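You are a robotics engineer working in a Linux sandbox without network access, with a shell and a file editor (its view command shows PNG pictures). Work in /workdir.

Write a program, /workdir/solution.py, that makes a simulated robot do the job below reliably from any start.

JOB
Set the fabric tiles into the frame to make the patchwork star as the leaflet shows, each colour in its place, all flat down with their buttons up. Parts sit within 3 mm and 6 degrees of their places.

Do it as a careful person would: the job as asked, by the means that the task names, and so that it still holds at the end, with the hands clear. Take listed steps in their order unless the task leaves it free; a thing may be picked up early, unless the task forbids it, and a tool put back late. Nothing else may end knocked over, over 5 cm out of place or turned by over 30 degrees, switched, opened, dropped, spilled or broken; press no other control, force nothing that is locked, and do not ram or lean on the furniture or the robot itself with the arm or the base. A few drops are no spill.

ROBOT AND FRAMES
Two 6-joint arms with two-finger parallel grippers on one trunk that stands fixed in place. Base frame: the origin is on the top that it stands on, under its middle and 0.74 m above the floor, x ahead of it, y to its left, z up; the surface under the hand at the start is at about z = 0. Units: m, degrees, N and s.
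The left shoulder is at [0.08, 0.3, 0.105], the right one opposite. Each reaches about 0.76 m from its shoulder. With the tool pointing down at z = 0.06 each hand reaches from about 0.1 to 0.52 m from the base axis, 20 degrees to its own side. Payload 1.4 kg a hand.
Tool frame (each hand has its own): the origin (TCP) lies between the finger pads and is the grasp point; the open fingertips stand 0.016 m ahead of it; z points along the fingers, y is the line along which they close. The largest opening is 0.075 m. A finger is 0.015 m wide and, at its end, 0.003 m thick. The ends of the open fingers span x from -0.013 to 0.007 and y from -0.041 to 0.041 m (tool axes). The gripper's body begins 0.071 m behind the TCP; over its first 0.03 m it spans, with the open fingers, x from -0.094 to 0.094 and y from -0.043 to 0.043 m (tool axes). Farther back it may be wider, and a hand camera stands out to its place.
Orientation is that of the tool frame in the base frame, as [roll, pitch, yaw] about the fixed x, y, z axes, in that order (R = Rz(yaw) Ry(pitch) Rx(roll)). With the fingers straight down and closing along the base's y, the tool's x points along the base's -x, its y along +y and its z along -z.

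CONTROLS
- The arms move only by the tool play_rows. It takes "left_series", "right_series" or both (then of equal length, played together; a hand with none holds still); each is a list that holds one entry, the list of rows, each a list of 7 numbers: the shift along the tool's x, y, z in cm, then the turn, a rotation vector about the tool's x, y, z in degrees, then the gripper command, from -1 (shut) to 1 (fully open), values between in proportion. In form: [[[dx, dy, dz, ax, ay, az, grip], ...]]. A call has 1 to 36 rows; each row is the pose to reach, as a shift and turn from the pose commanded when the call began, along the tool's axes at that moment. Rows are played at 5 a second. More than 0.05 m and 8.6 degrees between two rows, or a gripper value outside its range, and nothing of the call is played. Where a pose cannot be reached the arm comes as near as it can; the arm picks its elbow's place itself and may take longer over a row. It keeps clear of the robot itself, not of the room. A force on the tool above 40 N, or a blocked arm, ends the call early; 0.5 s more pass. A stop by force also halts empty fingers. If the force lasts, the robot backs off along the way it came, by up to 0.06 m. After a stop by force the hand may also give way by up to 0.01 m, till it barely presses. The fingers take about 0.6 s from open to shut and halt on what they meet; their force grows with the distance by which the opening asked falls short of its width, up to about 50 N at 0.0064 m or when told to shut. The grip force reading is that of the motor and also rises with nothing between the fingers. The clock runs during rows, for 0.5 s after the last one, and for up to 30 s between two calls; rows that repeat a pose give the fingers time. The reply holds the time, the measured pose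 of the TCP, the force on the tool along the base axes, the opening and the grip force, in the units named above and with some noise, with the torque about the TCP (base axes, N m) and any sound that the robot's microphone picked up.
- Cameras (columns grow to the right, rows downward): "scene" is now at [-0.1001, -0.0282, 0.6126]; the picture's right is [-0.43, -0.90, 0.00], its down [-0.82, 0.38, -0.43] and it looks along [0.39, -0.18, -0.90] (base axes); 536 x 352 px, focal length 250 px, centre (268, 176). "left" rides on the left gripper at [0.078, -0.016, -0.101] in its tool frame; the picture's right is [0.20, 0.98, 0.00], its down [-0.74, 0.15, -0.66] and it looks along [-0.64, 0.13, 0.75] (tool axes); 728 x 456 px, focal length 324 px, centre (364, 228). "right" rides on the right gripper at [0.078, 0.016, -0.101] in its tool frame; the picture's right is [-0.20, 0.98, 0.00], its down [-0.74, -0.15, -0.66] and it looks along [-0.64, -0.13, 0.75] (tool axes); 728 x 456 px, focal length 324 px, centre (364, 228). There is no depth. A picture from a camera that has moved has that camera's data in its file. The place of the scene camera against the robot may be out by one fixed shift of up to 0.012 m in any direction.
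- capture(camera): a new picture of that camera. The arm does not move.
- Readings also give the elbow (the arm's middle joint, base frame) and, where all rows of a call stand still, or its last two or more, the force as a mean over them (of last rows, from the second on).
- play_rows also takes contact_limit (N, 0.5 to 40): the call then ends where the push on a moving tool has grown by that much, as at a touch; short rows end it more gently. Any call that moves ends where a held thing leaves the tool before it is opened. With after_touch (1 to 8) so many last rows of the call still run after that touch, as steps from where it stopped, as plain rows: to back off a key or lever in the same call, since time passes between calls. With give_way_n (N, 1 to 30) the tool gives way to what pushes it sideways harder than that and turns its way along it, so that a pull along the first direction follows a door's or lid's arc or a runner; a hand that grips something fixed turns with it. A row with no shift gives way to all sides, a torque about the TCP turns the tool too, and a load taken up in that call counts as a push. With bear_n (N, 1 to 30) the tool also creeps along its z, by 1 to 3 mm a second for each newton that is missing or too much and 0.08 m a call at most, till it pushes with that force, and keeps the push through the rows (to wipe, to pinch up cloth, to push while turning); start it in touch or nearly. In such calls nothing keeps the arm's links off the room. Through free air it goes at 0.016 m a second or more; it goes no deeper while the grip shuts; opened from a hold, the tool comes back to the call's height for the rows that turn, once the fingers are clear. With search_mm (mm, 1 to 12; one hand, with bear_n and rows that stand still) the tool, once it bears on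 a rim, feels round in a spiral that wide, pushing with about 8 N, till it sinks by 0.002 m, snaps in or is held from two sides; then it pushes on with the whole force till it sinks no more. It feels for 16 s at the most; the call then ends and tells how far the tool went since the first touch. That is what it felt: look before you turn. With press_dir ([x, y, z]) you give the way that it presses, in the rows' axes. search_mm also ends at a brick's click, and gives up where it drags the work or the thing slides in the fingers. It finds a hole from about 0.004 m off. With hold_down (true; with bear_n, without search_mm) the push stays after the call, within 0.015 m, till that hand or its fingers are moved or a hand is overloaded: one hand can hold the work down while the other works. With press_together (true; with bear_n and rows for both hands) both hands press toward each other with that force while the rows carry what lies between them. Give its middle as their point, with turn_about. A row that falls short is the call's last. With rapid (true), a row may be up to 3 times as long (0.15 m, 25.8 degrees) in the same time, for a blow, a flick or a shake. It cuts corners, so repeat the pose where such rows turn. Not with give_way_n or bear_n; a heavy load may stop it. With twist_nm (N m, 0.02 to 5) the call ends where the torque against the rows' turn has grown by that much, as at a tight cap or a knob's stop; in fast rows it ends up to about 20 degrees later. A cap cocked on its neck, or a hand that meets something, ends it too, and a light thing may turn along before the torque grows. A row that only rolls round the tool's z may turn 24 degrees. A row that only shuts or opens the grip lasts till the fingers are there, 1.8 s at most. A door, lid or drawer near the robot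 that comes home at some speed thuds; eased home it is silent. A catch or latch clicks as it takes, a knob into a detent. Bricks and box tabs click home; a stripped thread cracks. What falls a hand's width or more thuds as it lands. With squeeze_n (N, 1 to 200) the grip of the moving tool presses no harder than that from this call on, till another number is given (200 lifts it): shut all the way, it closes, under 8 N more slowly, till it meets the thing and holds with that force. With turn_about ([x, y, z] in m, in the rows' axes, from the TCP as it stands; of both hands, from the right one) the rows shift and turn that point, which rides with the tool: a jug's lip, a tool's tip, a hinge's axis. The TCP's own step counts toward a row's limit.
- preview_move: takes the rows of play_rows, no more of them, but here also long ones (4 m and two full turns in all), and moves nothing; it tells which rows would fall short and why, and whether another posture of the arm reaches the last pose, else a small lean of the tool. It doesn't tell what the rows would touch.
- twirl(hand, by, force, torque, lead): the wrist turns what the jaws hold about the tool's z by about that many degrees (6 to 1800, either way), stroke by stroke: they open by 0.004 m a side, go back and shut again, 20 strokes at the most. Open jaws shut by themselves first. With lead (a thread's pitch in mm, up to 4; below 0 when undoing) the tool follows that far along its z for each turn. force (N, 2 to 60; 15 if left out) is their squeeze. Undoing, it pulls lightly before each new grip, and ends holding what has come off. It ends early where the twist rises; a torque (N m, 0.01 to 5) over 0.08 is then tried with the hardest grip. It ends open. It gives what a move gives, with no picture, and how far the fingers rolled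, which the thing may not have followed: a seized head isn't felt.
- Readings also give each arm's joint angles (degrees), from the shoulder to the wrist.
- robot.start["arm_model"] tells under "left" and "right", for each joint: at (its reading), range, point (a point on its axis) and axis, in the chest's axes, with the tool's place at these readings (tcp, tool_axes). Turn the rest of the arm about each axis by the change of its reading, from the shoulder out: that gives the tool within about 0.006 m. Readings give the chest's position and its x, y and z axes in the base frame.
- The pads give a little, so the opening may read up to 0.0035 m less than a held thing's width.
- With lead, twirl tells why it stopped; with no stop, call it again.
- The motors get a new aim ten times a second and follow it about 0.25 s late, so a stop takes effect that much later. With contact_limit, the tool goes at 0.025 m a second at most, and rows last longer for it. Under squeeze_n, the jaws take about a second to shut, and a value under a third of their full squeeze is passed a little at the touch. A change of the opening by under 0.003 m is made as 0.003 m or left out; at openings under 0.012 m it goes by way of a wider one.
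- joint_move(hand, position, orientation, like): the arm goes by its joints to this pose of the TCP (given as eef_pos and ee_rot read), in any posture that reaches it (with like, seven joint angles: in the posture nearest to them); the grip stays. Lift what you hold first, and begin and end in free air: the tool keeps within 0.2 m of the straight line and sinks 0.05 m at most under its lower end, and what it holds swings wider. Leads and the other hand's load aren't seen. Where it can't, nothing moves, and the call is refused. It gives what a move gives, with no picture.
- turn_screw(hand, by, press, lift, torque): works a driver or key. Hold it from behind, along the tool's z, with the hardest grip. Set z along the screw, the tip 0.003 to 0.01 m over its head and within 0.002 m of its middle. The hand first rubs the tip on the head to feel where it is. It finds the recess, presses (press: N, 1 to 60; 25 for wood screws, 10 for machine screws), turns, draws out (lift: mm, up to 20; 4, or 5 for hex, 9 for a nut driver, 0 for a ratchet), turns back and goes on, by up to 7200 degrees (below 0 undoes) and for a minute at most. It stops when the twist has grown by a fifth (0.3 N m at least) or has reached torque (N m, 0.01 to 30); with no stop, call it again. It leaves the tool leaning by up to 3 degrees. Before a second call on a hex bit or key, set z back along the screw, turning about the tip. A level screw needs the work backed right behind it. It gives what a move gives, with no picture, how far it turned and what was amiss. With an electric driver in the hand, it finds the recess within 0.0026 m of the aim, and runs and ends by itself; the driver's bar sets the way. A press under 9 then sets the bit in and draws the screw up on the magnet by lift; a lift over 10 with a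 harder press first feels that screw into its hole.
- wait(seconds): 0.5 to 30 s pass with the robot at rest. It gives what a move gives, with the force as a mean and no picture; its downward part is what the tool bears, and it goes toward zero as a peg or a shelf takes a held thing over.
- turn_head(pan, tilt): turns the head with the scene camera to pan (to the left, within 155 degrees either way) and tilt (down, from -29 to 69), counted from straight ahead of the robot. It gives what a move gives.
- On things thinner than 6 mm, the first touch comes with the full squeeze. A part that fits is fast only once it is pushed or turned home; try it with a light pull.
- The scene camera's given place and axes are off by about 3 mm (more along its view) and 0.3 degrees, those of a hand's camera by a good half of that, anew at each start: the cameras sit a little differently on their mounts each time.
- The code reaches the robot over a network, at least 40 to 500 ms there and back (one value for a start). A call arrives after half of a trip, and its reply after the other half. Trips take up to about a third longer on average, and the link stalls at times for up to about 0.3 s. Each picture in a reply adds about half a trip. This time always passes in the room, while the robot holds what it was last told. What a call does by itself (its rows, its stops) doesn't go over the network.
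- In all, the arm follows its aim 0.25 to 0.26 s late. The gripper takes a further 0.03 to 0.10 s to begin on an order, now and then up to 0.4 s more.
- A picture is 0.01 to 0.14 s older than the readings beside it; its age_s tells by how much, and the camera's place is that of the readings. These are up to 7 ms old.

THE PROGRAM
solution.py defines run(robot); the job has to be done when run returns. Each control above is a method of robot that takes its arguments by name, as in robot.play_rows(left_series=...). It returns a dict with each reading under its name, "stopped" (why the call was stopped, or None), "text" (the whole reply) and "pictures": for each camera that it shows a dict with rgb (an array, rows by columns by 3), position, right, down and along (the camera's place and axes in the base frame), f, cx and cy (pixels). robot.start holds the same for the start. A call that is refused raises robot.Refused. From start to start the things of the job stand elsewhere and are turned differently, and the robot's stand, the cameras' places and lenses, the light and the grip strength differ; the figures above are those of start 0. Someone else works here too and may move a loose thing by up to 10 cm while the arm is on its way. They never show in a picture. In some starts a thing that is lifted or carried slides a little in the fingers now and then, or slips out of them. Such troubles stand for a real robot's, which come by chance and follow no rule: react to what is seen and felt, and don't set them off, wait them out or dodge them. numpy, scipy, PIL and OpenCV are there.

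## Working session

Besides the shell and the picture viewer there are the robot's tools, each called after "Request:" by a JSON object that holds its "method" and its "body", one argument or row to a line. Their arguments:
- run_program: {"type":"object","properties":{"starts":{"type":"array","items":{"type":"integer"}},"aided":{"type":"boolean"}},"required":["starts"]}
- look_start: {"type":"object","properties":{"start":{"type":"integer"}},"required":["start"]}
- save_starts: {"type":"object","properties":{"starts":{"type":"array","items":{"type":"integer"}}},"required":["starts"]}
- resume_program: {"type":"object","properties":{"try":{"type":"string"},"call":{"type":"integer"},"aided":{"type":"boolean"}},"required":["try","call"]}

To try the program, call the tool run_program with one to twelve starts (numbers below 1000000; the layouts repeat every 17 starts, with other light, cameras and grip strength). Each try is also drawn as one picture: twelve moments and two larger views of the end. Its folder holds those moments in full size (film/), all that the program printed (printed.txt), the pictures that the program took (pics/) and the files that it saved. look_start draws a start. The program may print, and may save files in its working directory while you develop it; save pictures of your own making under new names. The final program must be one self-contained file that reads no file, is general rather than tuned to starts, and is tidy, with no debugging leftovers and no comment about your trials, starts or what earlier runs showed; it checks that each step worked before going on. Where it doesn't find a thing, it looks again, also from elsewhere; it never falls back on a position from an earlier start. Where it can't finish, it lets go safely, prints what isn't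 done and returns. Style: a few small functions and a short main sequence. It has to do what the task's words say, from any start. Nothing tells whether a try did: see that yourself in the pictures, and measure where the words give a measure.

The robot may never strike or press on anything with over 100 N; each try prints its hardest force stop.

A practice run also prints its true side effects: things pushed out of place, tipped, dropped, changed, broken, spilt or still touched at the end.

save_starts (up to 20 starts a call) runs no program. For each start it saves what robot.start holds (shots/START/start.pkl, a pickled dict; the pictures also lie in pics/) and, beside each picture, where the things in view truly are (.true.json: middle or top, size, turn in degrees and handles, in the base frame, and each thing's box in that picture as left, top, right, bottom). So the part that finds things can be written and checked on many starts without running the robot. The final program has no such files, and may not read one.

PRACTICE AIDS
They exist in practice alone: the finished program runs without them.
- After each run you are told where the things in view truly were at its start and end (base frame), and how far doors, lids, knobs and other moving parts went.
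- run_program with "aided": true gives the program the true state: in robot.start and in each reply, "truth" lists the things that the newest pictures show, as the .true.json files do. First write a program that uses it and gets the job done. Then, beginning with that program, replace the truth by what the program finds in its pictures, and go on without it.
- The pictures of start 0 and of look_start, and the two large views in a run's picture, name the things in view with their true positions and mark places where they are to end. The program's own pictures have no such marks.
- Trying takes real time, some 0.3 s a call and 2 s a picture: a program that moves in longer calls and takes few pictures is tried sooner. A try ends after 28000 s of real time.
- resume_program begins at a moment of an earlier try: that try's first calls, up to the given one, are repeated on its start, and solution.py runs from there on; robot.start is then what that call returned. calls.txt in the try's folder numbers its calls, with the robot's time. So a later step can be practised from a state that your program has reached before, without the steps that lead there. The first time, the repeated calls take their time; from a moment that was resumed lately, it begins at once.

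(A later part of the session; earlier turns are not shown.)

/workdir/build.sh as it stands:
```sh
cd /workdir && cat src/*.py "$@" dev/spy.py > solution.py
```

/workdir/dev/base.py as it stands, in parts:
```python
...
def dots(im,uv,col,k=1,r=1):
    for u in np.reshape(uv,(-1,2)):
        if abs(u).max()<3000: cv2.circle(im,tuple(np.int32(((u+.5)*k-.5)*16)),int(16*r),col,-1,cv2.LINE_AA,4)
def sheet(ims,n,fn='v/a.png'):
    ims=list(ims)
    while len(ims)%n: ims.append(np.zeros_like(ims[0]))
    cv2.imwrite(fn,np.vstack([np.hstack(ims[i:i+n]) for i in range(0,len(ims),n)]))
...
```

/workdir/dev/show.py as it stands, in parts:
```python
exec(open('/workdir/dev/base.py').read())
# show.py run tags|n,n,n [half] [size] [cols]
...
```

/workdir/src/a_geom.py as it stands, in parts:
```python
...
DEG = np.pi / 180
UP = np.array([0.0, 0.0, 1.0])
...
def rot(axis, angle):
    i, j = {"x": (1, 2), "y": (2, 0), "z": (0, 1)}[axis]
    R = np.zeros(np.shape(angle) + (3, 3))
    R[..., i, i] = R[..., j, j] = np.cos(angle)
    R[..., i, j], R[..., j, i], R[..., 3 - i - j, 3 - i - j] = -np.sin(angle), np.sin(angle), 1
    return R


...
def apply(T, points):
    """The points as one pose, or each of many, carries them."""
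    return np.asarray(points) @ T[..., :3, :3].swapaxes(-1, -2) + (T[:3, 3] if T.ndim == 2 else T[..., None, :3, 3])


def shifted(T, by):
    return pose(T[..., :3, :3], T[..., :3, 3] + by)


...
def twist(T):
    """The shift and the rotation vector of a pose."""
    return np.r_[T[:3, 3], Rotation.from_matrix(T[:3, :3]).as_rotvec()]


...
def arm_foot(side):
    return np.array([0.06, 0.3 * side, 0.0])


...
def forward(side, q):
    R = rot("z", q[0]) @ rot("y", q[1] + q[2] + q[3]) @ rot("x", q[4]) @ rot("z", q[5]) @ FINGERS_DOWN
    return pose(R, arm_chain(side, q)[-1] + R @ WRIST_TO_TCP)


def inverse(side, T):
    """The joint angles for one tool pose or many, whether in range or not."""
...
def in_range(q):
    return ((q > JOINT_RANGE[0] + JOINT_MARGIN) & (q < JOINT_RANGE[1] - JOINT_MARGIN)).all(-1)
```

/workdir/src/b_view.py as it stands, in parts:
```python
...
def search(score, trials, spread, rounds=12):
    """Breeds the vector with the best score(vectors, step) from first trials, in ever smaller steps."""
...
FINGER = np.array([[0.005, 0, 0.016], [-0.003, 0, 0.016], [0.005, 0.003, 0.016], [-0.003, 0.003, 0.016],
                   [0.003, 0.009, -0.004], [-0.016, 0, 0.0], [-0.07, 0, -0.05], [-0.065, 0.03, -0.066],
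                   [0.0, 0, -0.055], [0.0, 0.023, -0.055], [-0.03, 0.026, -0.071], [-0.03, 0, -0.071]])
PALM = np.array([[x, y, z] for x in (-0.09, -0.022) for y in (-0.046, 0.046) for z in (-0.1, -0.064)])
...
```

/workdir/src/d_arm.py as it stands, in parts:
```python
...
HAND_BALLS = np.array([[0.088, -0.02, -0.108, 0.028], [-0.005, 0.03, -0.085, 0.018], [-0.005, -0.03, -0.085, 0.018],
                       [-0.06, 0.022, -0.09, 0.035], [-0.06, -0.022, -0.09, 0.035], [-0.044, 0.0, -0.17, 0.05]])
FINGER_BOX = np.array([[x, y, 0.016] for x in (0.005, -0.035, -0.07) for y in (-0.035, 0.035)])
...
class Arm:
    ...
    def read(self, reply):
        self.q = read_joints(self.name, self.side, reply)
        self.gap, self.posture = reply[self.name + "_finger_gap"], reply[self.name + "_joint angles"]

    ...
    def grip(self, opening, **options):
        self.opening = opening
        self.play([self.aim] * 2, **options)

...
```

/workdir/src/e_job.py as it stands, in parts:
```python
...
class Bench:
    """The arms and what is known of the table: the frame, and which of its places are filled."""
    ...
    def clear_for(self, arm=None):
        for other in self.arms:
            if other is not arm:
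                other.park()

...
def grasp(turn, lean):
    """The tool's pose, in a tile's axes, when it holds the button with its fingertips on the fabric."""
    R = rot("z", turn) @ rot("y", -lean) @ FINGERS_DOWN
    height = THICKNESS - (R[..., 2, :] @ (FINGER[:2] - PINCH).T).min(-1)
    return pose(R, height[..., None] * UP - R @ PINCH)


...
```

View /workdir/v/a.png

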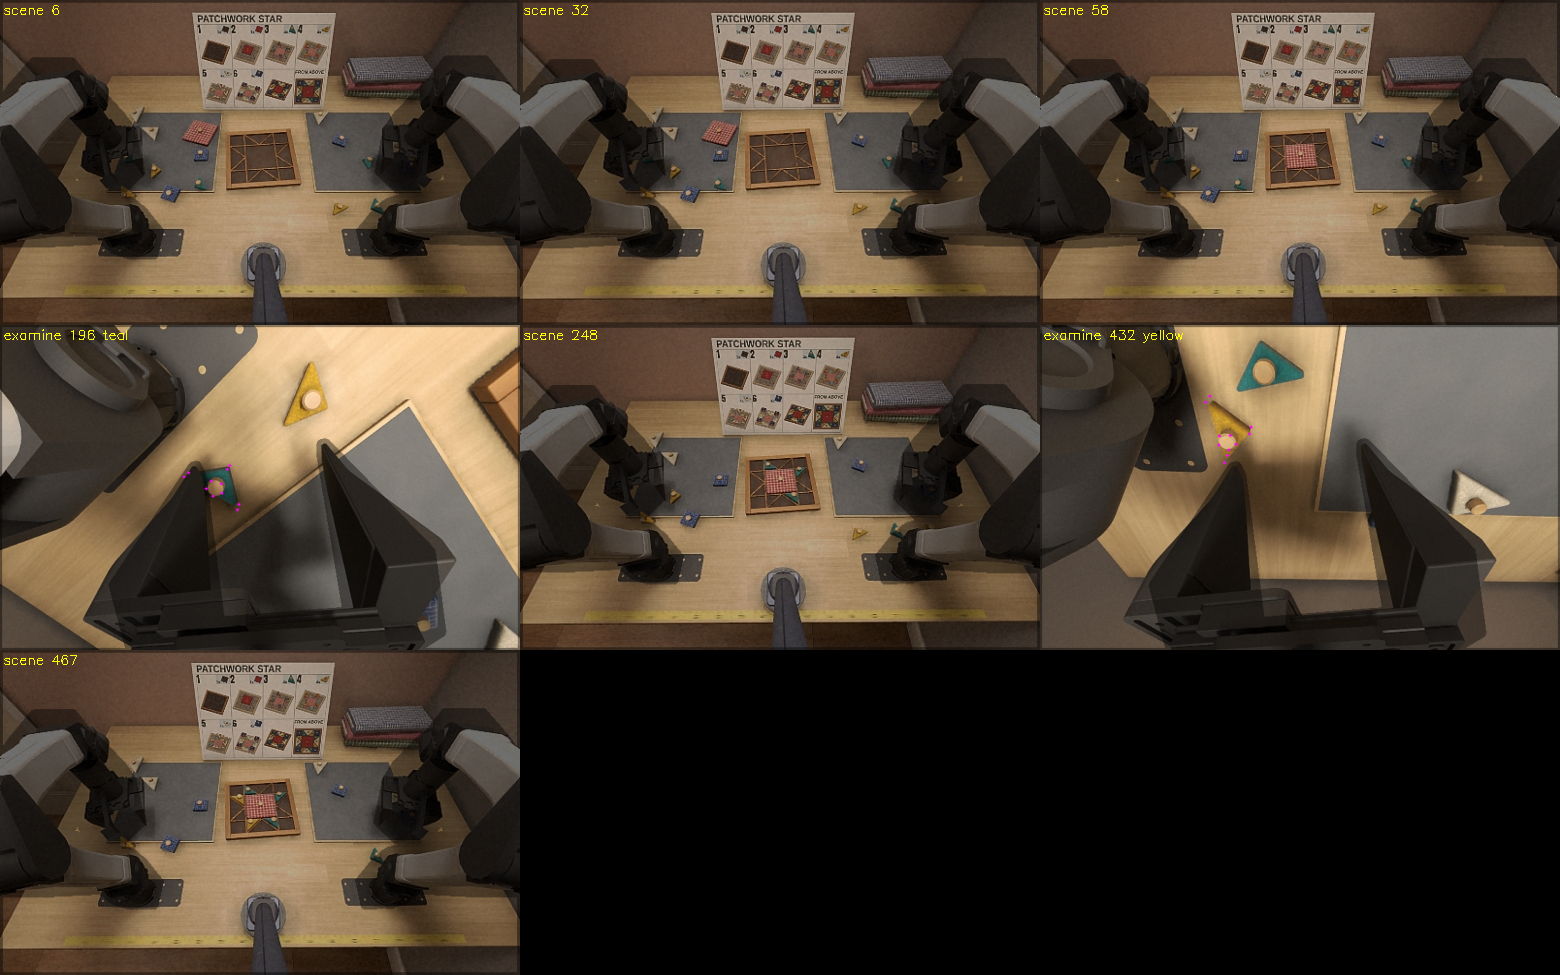

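```bash
cd /workdir && cat > /tmp/a.py <<'EOF'
exec(open('/workdir/dev/base.py').read())
import re,json
L=pickle.load(open('runs/014_start4/log.pkl','rb'))
print(L[20][2][:600])
for s in range(17):
    th={}
    for f in glob.glob(f'shots/{s}/pics/*.true.json')+glob.glob(f'shots/{s+17}/pics/*.true.json'):
        for t in json.load(open(f))['things']: th[tuple(np.round(t['centre'][:2],2))+(t['name'],)]=t
    ts=[]
    for t in th.values():
        if 'tile' in t['name'] and all(norm(np.subtract(t['centre'],u['centre']))>.01 for u in ts): ts.append(t)
    near=[(t['name'][:8],round(t['centre'][0]*1000-60),round(abs(t['centre'][1])*1000-300),t['tilt']) for t in ts if t['centre'][0]<.17 and abs(abs(t['centre'][1])-.3)<.16]
    far=[(t['centre'][:2]) for t in ts if min(norm(t['centre']-arm_foot(1)),norm(t['centre']-arm_foot(-1)))>.49 or norm(t['centre'][:2])<.16]
    print(s,len(ts),near,far)
EOF
python3 /tmp/a.py
```

```text
left hand would fall short: row 29, 30, 31, 32, 33, 34, 35, 36 (row 29: the arm would meet the robot's body; short by 0.006 m and 0.0 degrees; no clear posture reaches the last pose from here; it does with the tool turned by [14.0, 4.0, -4.0] degrees about the base axes)
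0 15 [('small tr', 51, -132, 0)] [[0.119, 0.023], [0.411, -0.645]]
1 15 [('small tr', 89, 1, 0)] [[0.508, 0.502], [0.48, -0.016], [0.042, -0.126], [0.112, 0.022]]
2 15 [('small tr', 102, -84, 0)] [[0.117, 0.06]]
3 15 [('small tr', 31, 156, 0), ('small tr', 98, -76, 0)] []
4 15 [('small tr', 96, 12, 0), ('small tr', 83, -94, 0)] []
5 15 [('small sq', 88, -10, 0), ('small tr', 7, -151, 0)] []
6 15 [('small tr', 98, -107, 0)] [[0.093, -0.075], [0.106, 0.101], [0.454, -0.664]]
7 15 [('small tr', 80, -75, 0)] []
8 15 [] []
9 15 [] [[0.524, 0.111], [0.129, 0.069]]
10 15 [] [[0.475, -0.033]]
11 15 [] [[0.112, 0.036], [0.523, -0.484]]
12 15 [] [[0.141, -0.007], [0.46, -0.614]]
13 15 [('small tr', 68, -154, 0)] []
14 15 [('small tr', 32, 158, 0)] [[0.117, 0.073], [0.104, -0.028]]
15 15 [] [[0.531, 0.139], [0.147, -0.022], [0.035, 0.09]]
16 15 [('small sq', 86, 107, 0)] [[0.505, 0.521], [0.024, -0.126]]
```

```bash
cd /workdir
cat > dev/e8.py <<'EOF'
def run(robot):
    import pickle,re
    b=Bench(robot);b.clear_for(None);log=[];rg=np.random.default_rng(0)
    for a in b.arms:
      for op,N in ((.023,420),(.075,200)):
        a.grip(op);n=0
        while n<N:
            mast=rg.random()<.3
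            c=np.zeros(3) if mast else arm_foot(a.side)
            az=rg.uniform(-30,100)*a.side if mast else rg.uniform(-105,105)
            G=grasp(np.array(rg.uniform(-180,180)*DEG),np.array(rg.uniform(-45,40)*DEG));rs=np.arange(.19,.05,-.005)
            h=rg.uniform(-.02,.01) if (rg.random()<.6 and op<.05) else rg.uniform(0,.1)
            P=np.array([shifted(G,c+r*rot('z',az*DEG)[:,0]+h*UP) for r in rs]);ok=in_range(inverse(a.side,P))
            if ok.sum()<8 or not ok[-8:].any(): continue
            P=list(P[ok]);n+=1
            P=[forward(a.side,q) for q in np.linspace(a.aim,inverse(a.side,P[0]),9)[1:-1]]+P
            o=inv(forward(a.side,a.aim));rows=[np.r_[twist(o@X)*np.repeat([100,1/DEG],3),2*op/.075-1].tolist() for X in P]
            try: t=robot.r.preview_move(**{a.name+'_series':[rows]})['text']
            except robot.Refused as e: t='REF'+str(e)
            log.append((a.side,P,t,op,mast))
    pickle.dump(log,open('log.pkl','wb'))
EOF
sh build.sh dev/e8.py
```

```text
(no output)
```

Request:
{"method": "run_program", "body": {
  "starts": [4],
  "aided": true
}}

```text
start 4: the program ran to its end; ended at 275 s after 1248 calls; force stops 0; side effects: none; picture: runs/016_start4/film.png
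truly, at the start (base frame, m): patchwork frame middle [0.319, 0.005, 0.009], turned -85.0 degrees; large square tile middle [0.415, 0.198, 0.02], turned 162.0 degrees; large triangle tile middle [0.499, 0.414, 0.02], turned -139.0 degrees; small triangle tile middle [0.317, 0.394, 0.02], turned -83.0 degrees; small triangle tile middle [0.266, 0.317, 0.02], turned 54.0 degrees; small square tile middle [0.325, 0.185, 0.02], turned -88.0 degrees; large triangle tile middle [0.409, 0.363, 0.02], turned 91.0 degrees; small triangle tile middle [0.224, 0.168, 0.02], turned -107.0 degrees; small square tile middle [0.191, 0.252, 0.017], turned 71.0 degrees; large triangle tile middle [0.481, -0.207, 0.02], turned -170.0 degrees; small triangle tile middle [0.156, -0.312, 0.012], turned -121.0 degrees; small square tile middle [0.383, -0.246, 0.02], turned -117.0 degrees; large triangle tile middle [0.358, -0.397, 0.02], turned 20.0 degrees; small triangle tile middle [0.296, -0.321, 0.02], turned -164.0 degrees; small triangle tile middle [0.143, -0.206, 0.012], turned 162.0 degrees; small square tile middle [0.282, -0.434, 0.02], turned 177.0 degrees
truly, at the end (base frame, m): patchwork frame middle [0.319, 0.005, 0.009], turned -85.0 degrees; large square tile middle [0.415, 0.198, 0.02], turned 162.0 degrees; large triangle tile middle [0.499, 0.414, 0.02], turned -139.0 degrees; small triangle tile middle [0.317, 0.394, 0.02], turned -83.0 degrees; small triangle tile middle [0.266, 0.317, 0.02], turned 54.0 degrees; small square tile middle [0.325, 0.185, 0.02], turned -88.0 degrees; large triangle tile middle [0.409, 0.363, 0.02], turned 91.0 degrees; small triangle tile middle [0.224, 0.168, 0.02], turned -107.0 degrees; small triangle tile middle [0.197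, 0.368, 0.019], turned -82.0 degrees; small square tile middle [0.191, 0.252, 0.017], turned 71.0 degrees; large triangle tile middle [0.481, -0.207, 0.02], turned -170.0 degrees; small triangle tile middle [0.156, -0.312, 0.012], turned -121.0 degrees; small triangle tile middle [0.153, -0.397, 0.012], turned 152.0 degrees; small square tile middle [0.383, -0.246, 0.02], turned -117.0 degrees; large triangle tile middle [0.358, -0.397, 0.02], turned 20.0 degrees; small triangle tile middle [0.296, -0.321, 0.02], turned -164.0 degrees
```

```bash
cd /workdir && cat > dev/cfit.py <<'EOF'
exec(open('/workdir/dev/base.py').read())
import re,collections
from scipy.optimize import least_squares
L=pickle.load(open('/workdir/runs/016_start4/log.pkl','rb'))
M=np.diag([1,-1,1,1.]);B=[];FREE=[];why=collections.Counter()
for side,P,t,op,mast in L:
    P=np.array(P) if side==1 else M@np.array(P)@M
    if 'every row' in t: FREE.append((P[-1],op,mast));why['ok']+=1;continue
    m=re.search(r'short: row ([\d, ]+) \(row \d+: ([^;]*); short by ([\d.]+)',t)
    if not m: why[t[:40]]+=1;continue
    rows=[int(x) for x in m[1].split(',')];why[m[2][:40],rows[0]>8]+=1
    if rows[0]>8 and 'body' in m[2]:
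        a,b=P[rows[0]-2],P[rows[0]-1];B.append(((a+b)/2,op,mast,float(m[3])))
T=np.array([b[0] for b in B]);OP=np.array([b[1] for b in B]);MA=np.array([b[2] for b in B])
TF=np.array([b[0] for b in FREE]);OF=np.array([b[1] for b in FREE])
if __name__=='__main__':
  print(why,len(B),MA.sum(),(OP>.05).sum())
  for b in sorted([b for b in B if not b[2] and b[1]<.05 and b[0][2,3]<.03]+[b for b in FREE if not b[2] and b[1]<.05 and b[0][2,3]<.03],key=lambda b:abs(b[0][1,3]-.3)):
    p=b[0][:3,3]-arm_foot(1)
    if p[0]<.075 and abs(p[1])<.13: print((p*1000).round().astype(int),len(b)==3,end='; ')
EOF
python3 dev/cfit.py
```

```text
Counter({("the arm would meet the robot's body", True): 928, ("the arm would meet the robot's body", False): 214, ('joint 6 at its end (1 is at the shoulder', False): 57, 'ok': 37, ('joint 4, 6 at its end (1 is at the shoul', False): 4}) 928 198 305
[68 15 16] False; [ 73 -16  12] False; [ 64 -17   7] False; [ 51 -21  22] False; [ 70 -22  21] False; [74 24 19] False; [ 49 -25  10] False; [65 25 16] False; [73 25 17] False; [ 56 -30  24] False; [67 33 19] False; [ 44 -34  29] False; [70 34 10] False; [66 40 24] False; [71 42 28] False; [ 42 -46  18] False; [56 46 28] False; [ 51 -48  23] False; [60 50 22] False; [71 51 14] False; [73 54 11] False; [ 62 -56  11] False; [ 56 -59  24] False; [ 41 -65  10] False; [ 52 -70  28] False; [ 47 -70  26] False; [61 73 28] False; [ 61 -74  24] False; [ 43 -74  17] False; [ 74 -78   9] False; [72 83 26] False; [ 74 -84  25] False; [49 84 19] False; [72 85 16] False; [59 86 25] False; [44 88  9] False; [ 48 -89  12] False; [ 73 -91  14] False; [35 93 15] False; [39 93 14] False; [65 95 10] False; [ 55 -96  26] False; [ 28 -96  10] False; [ 34 -96  24] False; [ 46 -97  19] False; [69 98 29] False; [  37 -100   19]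 False; [ 71 100  16] False; [ 72 100   8] False; [ 57 100  11] False; [ 49 100  13] False; [ 20 100  23] False; [  48 -101   27] False; [ 58 103  28] False; [  60 -103   19] False; [  75 -103    9] False; [  64 -105   25] False; [  31 -105   24] False; [  60 -105   19] False; [  49 -106   29] False; [ 40 107  17] False; [  33 -108   20] False; [ 52 111  19] False; [-29 111  28] False; [  37 -112   11] False; [  59 -113   28] False; [  30 -115   18] False; [  13 -115   19] False; [ 48 115  16] False; [-28 117  29] False; [  30 -118   11] False; [ 19 118  29] False; [  5 119  13] False; [ 26 120   9] False; [ 40 121  13] False; [ -5 121  26] False; [ 14 123  23] False; [ 43 125  10] False; [ 24 125  26] False; [ 21 126  11] False; [ 39 126  27] False; [-22 127   9] False; [ 19 127  28] False; [ -35 -128   28] False; [  11 -128   29] False; [  17 -128   30] False; [ -8 128  13] False; [  4 128  21] False; [   3 -129   28] False; [  29 -129   17] False; [  9 130  18] False; [ -3 130  23] False; 
```

```bash
cd /workdir && cat > /tmp/a.py <<'EOF'
__name__='x';exec(open('/workdir/dev/cfit.py').read())
# balls: cam, wrist; pairs: knuckle(open), back(open), tip(open), palm
x0=np.r_[88,-20,-108,28, -44,0,-170,50, -5,18,-85,18, -60,10,-70,25, 0,2,10,6, -60,22,-90,35,  52,35,100,20, 40,60,30, 0]*1.
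def balls(x,op):
    b=x[:24].reshape(6,4)/1000;out=[np.broadcast_to(b[0],(len(op),4)),np.broadcast_to(b[1],(len(op),4))]
    for k in (2,3,4,5):
        for s in (1,-1):
            out.append((b[k]+(k<5)*op[:,None]/2*[0,1,0,0])*[1,s,1,1])
    return np.stack(out,1)
def gaps(x,T,op):
    b=balls(x,op);p=np.einsum('nij,nkj->nki',T[:,:3,:3],b[...,:3])+T[:,None,:3,3];f=p-arm_foot(1);g=x[24:]/1000
    box=abs(f)-g[1:4];r=norm(p[...,:2]-[g[7],0],axis=-1)
    G=np.stack([norm(f[...,:2],axis=-1)-g[0],norm(box.clip(0),axis=-1)+box.max(-1).clip(None,0),r-g[4],np.hypot((r-g[5]).clip(0),(p[...,2]-g[6]).clip(0))],-1)
    return (G-b[...,3:])*1000
def res(x): return np.r_[gaps(x,T,OP).min((1,2)),gaps(x,TF,OF).min((1,2)).clip(None,0),(x-x0)*.08]
best=None
for s in range(6):
    r=least_squares(res,x0+np.random.default_rng(s).normal(0,6*(s>0),32),loss='soft_l1',f_scale=2)
    if best is None or r.cost<best.cost: best=r
x=best.x;print(x[:24].reshape(6,4).round(),x[24:].round())
G=gaps(x,T,OP);e=G.min((1,2));print(np.percentile(e,[0,1,5,25,50,75,95,99,100]))
w=G.reshape(len(G),-1).argmin(1)
for k in np.unique(w): print(divmod(int(k),4),(w==k).sum(),np.percentile(e[w==k],[0,10,50,90,100]).round())
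np.save('/tmp/x.npy',x)
EOF
python3 /tmp/a.py
```

```text
Still running in the background as job /tmp/bash_jobs.1000/04f919991b73 (pid 3983).
```

```bash
cd /workdir && kill -- -$(cat /tmp/bash_jobs.1000/04f919991b73/pid); sed -i "s/f_scale=2)/f_scale=2,max_nfev=60,diff_step=1e-3)/; s/range(6):/range(4):/" /tmp/a.py && OMP_NUM_THREADS=1 timeout 300 python3 /tmp/a.py
```

```text
[[ 122.  -15.  -86.   -0.]
 [ -45.   99. -171.  -46.]
 [   4.   20.  -32.   -0.]
 [ -60.   26.  -52.    0.]
 [   4.    8.    3.   -0.]
 [ -64.   10.  -58.    0.]] [  7.  21. 107.  61.   0. 405. 157. 104.]
[-3.46 -0.8  -0.01 -0.01 -0.01 -0.01  0.01  0.38 10.52]
(0, 0) 2 [-3. -3. -2. -1. -1.]
(0, 3) 28 [0. 0. 0. 0. 0.]
(2, 1) 3 [-2. -2. -1.  2.  3.]
(2, 3) 126 [0. 0. 0. 0. 0.]
(3, 1) 6 [-2. -1. -0.  1.  2.]
(3, 3) 28 [0. 0. 0. 0. 0.]
(4, 1) 3 [-0. -0. -0.  0.  0.]
(4, 3) 625 [-0. -0. -0. -0. -0.]
(5, 3) 79 [-0. -0. -0. -0. -0.]
(6, 1) 13 [-3. -3. -1.  2. 11.]
(6, 3) 3 [0. 0. 0. 0. 0.]
(7, 1) 8 [-3. -1.  1.  4.  7.]
(7, 3) 4 [0. 0. 0. 0. 0.]
```

```bash
cd /workdir && python3 - <<'EOF'
s=open('/tmp/a.py').read()
s=s.replace("np.hypot((r-g[5]).clip(0),(p[...,2]-g[6]).clip(0))","np.maximum(r-g[5],p[...,2]-g[6])")
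s=s.replace("max_nfev=60,diff_step=1e-3","max_nfev=50,bounds=(x0-30,x0+30)").replace("*.08]","*.15]")
open('/tmp/a.py','w').write(s)
EOF
OMP_NUM_THREADS=1 timeout 400 python3 /tmp/a.py
```

```text
[[ 111.  -25.  -78.   14.]
 [ -69.   30. -157.   42.]
 [   5.   33.  -55.   22.]
 [ -49.    2.  -57.   48.]
 [   0.   -0.   -9.   36.]
 [ -67.   26.  -92.   45.]] [ 35.  14.  85.  50.  10.  52.  53. -30.]
[-46.31 -29.99 -14.77  -4.39   0.37   4.73  10.97  24.03  30.78]
(0, 0) 146 [-46. -23.  -1.  10.  25.]
(0, 1) 7 [-1.  1.  7. 24. 31.]
(0, 2) 18 [-17. -13.   1.  11.  16.]
(0, 3) 12 [-11.  -6.   4.   8.  11.]
(1, 0) 19 [-18. -12.   1.  12.  29.]
(1, 2) 5 [-16. -11.   1.  17.  18.]
(2, 0) 93 [-21. -11.   2.  10.  14.]
(2, 1) 16 [-3. -3.  2. 10. 26.]
(3, 0) 85 [-18. -12.  -1.   6.  14.]
(3, 1) 11 [-5. -5.  1.  6.  8.]
(3, 2) 16 [-19. -16.  -1.   4.  19.]
(3, 3) 16 [-5. -4. -1.  2.  4.]
(4, 0) 5 [-2. -1.  1.  7. 10.]
(4, 1) 27 [-9. -6. -1.  4.  7.]
(4, 2) 1 [-9. -9. -9. -9. -9.]
(4, 3) 6 [-12.  -7.   0.   6.   9.]
(5, 0) 11 [-2. -1.  6. 12. 14.]
(5, 1) 18 [-6. -3.  2.  6.  6.]
(5, 2) 7 [-15.  -9.  -2.   5.   5.]
(5, 3) 27 [-16. -10.  -1.   7.  19.]
(6, 0) 69 [-22. -16.  -1.   6.   9.]
(6, 1) 91 [-14.  -5.   0.   7.  13.]
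(6, 3) 19 [-8. -3.  3. 11. 14.]
(7, 0) 12 [-5. -4.  2.  7. 14.]
(7, 1) 92 [-11.  -5.   1.   7.  17.]
(7, 2) 1 [-6. -6. -6. -6. -6.]
(7, 3) 40 [-12. -10.   0.   8.  24.]
(8, 0) 7 [-6. -6. -3.  5.  6.]
(8, 1) 4 [-10.  -9.  -5.  -2.  -2.]
(8, 2) 5 [-5. -4.  2.  6.  8.]
(8, 3) 1 [26. 26. 26. 26. 26.]
(9, 0) 15 [-8. -7.  2.  5.  7.]
(9, 1) 2 [-2. -2. -2. -2. -2.]
(9, 2) 14 [-9. -6.  3. 10. 11.]
(9, 3) 10 [-8. -2. -0.  2.  4.]
```

```bash
cd /workdir && cat > /tmp/c.py <<'EOF'
__name__='x';exec(open('/workdir/dev/cfit.py').read())
print(np.percentile([b[3] for b in B],[5,25,50,75,95,100]))
ims=[np.zeros((500,500,3),np.uint8) for _ in range(6)]
for X,op,ma in zip(T,OP,MA):
    f=FINGER+[0,op/2,0];f=np.vstack([f,f*[1,-1,1]])
    for pts,col in ((f[f[:,2]>-.01],(0,255,0)),(f[f[:,2]<-.01],(0,200,255)),(PALM,(255,100,100)),(np.array([[.088,-.02,-.108]]),(255,0,255)),(np.array([[-.044,0,-.17]]),(255,255,255))):
        p=apply(X,pts)*1000;q=p-arm_foot(1)*1000
        dots(ims[0],np.c_[norm(q[:,:2],axis=1)*2.5,470-q[:,2]*2.2],col)
        dots(ims[1],250+q[q[:,2]<25,:2]*1.7,col);dots(ims[2],250+q[(q[:,2]>25)&(q[:,2]<130),:2]*1.7,col)
        dots(ims[3],np.c_[norm(p[:,:2],axis=1)*2.5,470-p[:,2]*2.2],col)
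        s=abs(q[:,0])<35;dots(ims[4],np.c_[abs(q[s,1])*2.5,470-q[s,2]*2.2],col);dots(ims[5],250+p[p[:,2]>50,:2]*1.7,col)
for k,im in enumerate(ims):
    for d in range(-150,201,50):
        if k in(0,3,4): cv2.line(im,(int(d*2.5),0),(int(d*2.5),500),(70,70,70));cv2.line(im,(0,int(470-2.2*d)),(500,int(470-2.2*d)),(70,70,70))
        else: cv2.line(im,(int(250+d*1.7),0),(int(250+d*1.7),500),(70,70,70));cv2.line(im,(0,int(250+1.7*d)),(500,int(250+1.7*d)),(70,70,70))
sheet(ims,3)
EOF
python3 /tmp/c.py
```

```text
[0.   0.   0.01 0.01 0.01 0.01]
```

View /workdir/v/a.png

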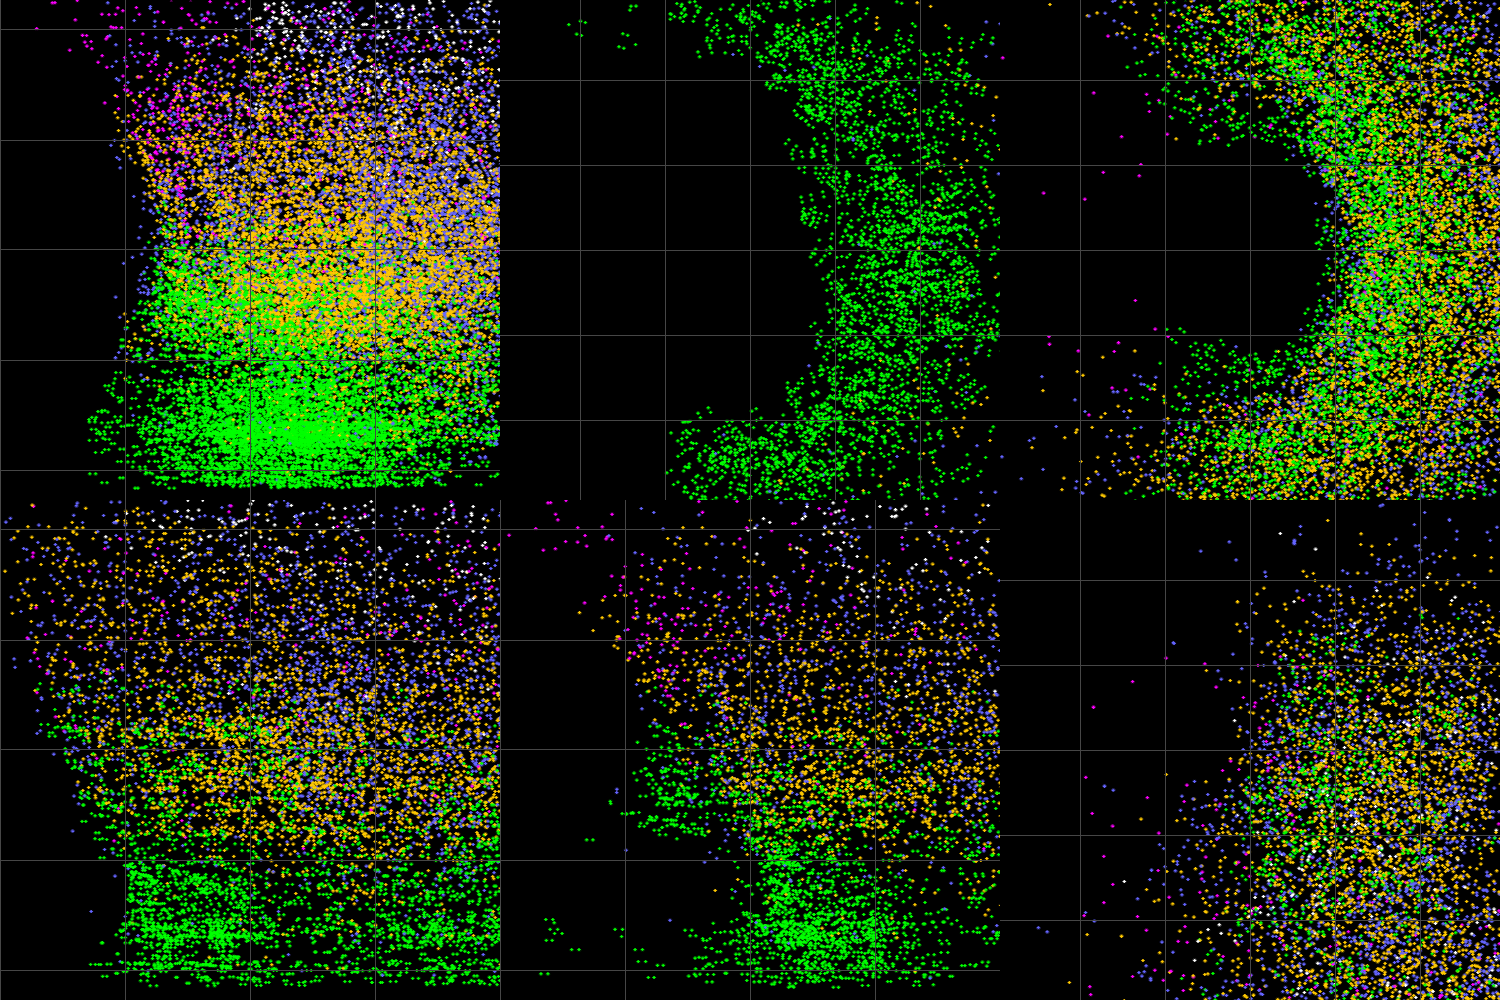

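```bash
cd /workdir && sed -i 's|B.append(((a+b)/2,op|B.append((shifted(b,unit((a-b)[:3,3])*float(m[3])),op|' dev/cfit.py && cat > /tmp/a.py <<'EOF'
__name__='x';exec(open('/workdir/dev/cfit.py').read())
# cam x2; pairs that open: tip, knuckle, mid back, back; pair: palm
x0=np.r_[88,-30,-108,22, 88,-10,-108,22,  0,2,8,8, -5,15,-65,16, -35,8,-28,14, -60,14,-62,18, -60,22,-90,30,   56,36,100,62, 48,25,150]*1.
def balls(x,op):
    b=x[:28].reshape(7,4)/1000;out=[np.broadcast_to(b[0],(len(op),4)),np.broadcast_to(b[1],(len(op),4))]
    for k in range(2,7):
        for s in (1,-1): out.append((b[k]+(k<6)*op[:,None]/2*[0,1,0,0])*[1,s,1,1])
    return np.stack(out,1)
def gaps(x,T,op):
    b=balls(x,op);p=b[...,:3]@T[:,:3,:3].swapaxes(1,2)+T[:,None,:3,3];f=p-arm_foot(1);g=x[28:]/1000
    box=abs(f)-g[1:4]
    G=np.stack([np.hypot(norm(f[...,:2],axis=-1),(f[...,2]-g[6]).clip(0))-g[0],box.max(-1),np.hypot(p[...,0]+g[5]*10*(p[...,2]-.05).clip(0),p[...,1])-g[4]],-1)
    return (G-b[...,3:])*1000
def res(x): return np.r_[gaps(x,T,OP).min((1,2)),gaps(x,TF,OF).min((1,2)).clip(None,0),(x-x0)*.3]
best=None
for s in range(4):
    r=least_squares(res,x0+np.random.default_rng(s).normal(0,4*(s>0),len(x0)),loss='soft_l1',f_scale=3,max_nfev=50,bounds=(x0-40,x0+40))
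    print(r.cost)
    if best is None or r.cost<best.cost: best=r
x=best.x;print(x[:28].reshape(7,4).round(),x[28:].round())
G=gaps(x,T,OP);e=G.min((1,2));print(np.percentile(e,[0,1,5,25,50,75,95,99,100]))
w=G.reshape(len(G),-1).argmin(1)
for k in np.unique(w):
    if (w==k).sum()>12: print(divmod(int(k),3),(w==k).sum(),np.percentile(e[w==k],[0,10,50,90,100]).round())
EOF
OMP_NUM_THREADS=1 timeout 400 python3 /tmp/a.py
```

```text
8052.152297536833
7968.425272734368
8111.405953321795
7947.727205031639
[[  98.  -17. -109.   12.]
 [  90.  -23.  -68.    6.]
 [   3.    3.   -6.   17.]
 [  -3.   21.  -70.   21.]
 [ -37.   11.  -17.   12.]
 [ -57.   31.  -58.    9.]
 [ -85.   24.  -68.   27.]] [ 56.  23. 100.  61.  41.  50. 110.]
[-28.47 -20.06 -11.26  -2.85   0.08   3.09   9.    17.89  29.92]
(0, 0) 47 [-5. -3.  1.  6.  8.]
(0, 2) 16 [-28. -15.  -4.  -1.   2.]
(1, 0) 93 [-15.  -6.   2.   8.  19.]
(1, 2) 20 [-17. -12.  -9.   0.   3.]
(2, 0) 88 [-27. -18.  -1.   3.   7.]
(2, 1) 84 [-14.  -5.   0.   8.  18.]
(2, 2) 15 [-7. -1.  9. 14. 15.]
(3, 0) 44 [-10.  -3.   0.   7.  21.]
(3, 1) 72 [-9. -6.  0.  8. 15.]
(3, 2) 40 [-13.  -5.   2.   7.  18.]
(4, 0) 96 [-17.  -4.   1.   4.   7.]
(4, 1) 17 [-8. -6. -0.  7. 10.]
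(5, 0) 67 [-18.  -9.  -1.   2.   6.]
(5, 1) 14 [-7. -4. -0.  3.  8.]
(5, 2) 30 [-7. -5.  1. 22. 30.]
(6, 1) 15 [-7. -5. -0.  5.  5.]
(7, 1) 15 [-5. -4. -0.  2.  6.]
(7, 2) 14 [-2. -2.  0.  2. 14.]
(9, 0) 15 [-9. -4.  1.  4.  7.]
(11, 2) 45 [-23. -11.   1.  10.  20.]
```

```bash
cd /workdir
cat > /tmp/c.py <<'EOF'
__name__='x';exec(open('/workdir/dev/cfit.py').read())
s=(OP<.05);X=T[s]
def model(pts,box,mast):
    x,y,z=np.moveaxis(apply(X,HAND_BALLS[:,:3]),-1,0)
    a=(np.hypot(x-.06,y-.3)-.052-HAND_BALLS[:,3]).min(1);b=(np.hypot(x+.25*(z-.05),y)-mast-HAND_BALLS[:,3]).min(1)
    P=apply(X,pts);c=(abs(P-arm_foot(1))-box).max(-1).min(1);d=(np.hypot(P[...,0]+.25*(P[...,2]-.05).clip(0),P[...,1])-.05).min(1)
    G=np.array([a,b,c,d])*1000;e=G.min(0)
    print([(k,int((G.argmin(0)==k).sum()),np.percentile(e[G.argmin(0)==k],[2,15,50,85,98]).round().tolist()) for k in range(4) if (G.argmin(0)==k).any()])
model(FINGER_BOX,[.035,.105,.07],.05)
f=FINGER+[0,.0115,0];f=np.vstack([f,(f[5]+f[7])/2,(f[5]+f[6])/2,(f[4]+f[9])/2]);f=np.vstack([f,f*[1,-1,1]])
model(f,[.036,.1,.065],.04)
EOF
python3 /tmp/c.py
```

```text
[(0, 301, [-40.0, -18.0, -4.0, 10.0, 14.0]), (1, 88, [-44.0, -37.0, -16.0, -5.0, 10.0]), (2, 188, [-18.0, -11.0, -3.0, 7.0, 19.0]), (3, 46, [-42.0, -32.0, -15.0, -6.0, -0.0])]
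[(0, 328, [-40.0, -16.0, -3.0, 9.0, 14.0]), (1, 85, [-34.0, -28.0, -5.0, 4.0, 17.0]), (2, 163, [-11.0, -1.0, 5.0, 10.0, 14.0]), (3, 47, [-19.0, -8.0, 0.0, 4.0, 8.0])]
```

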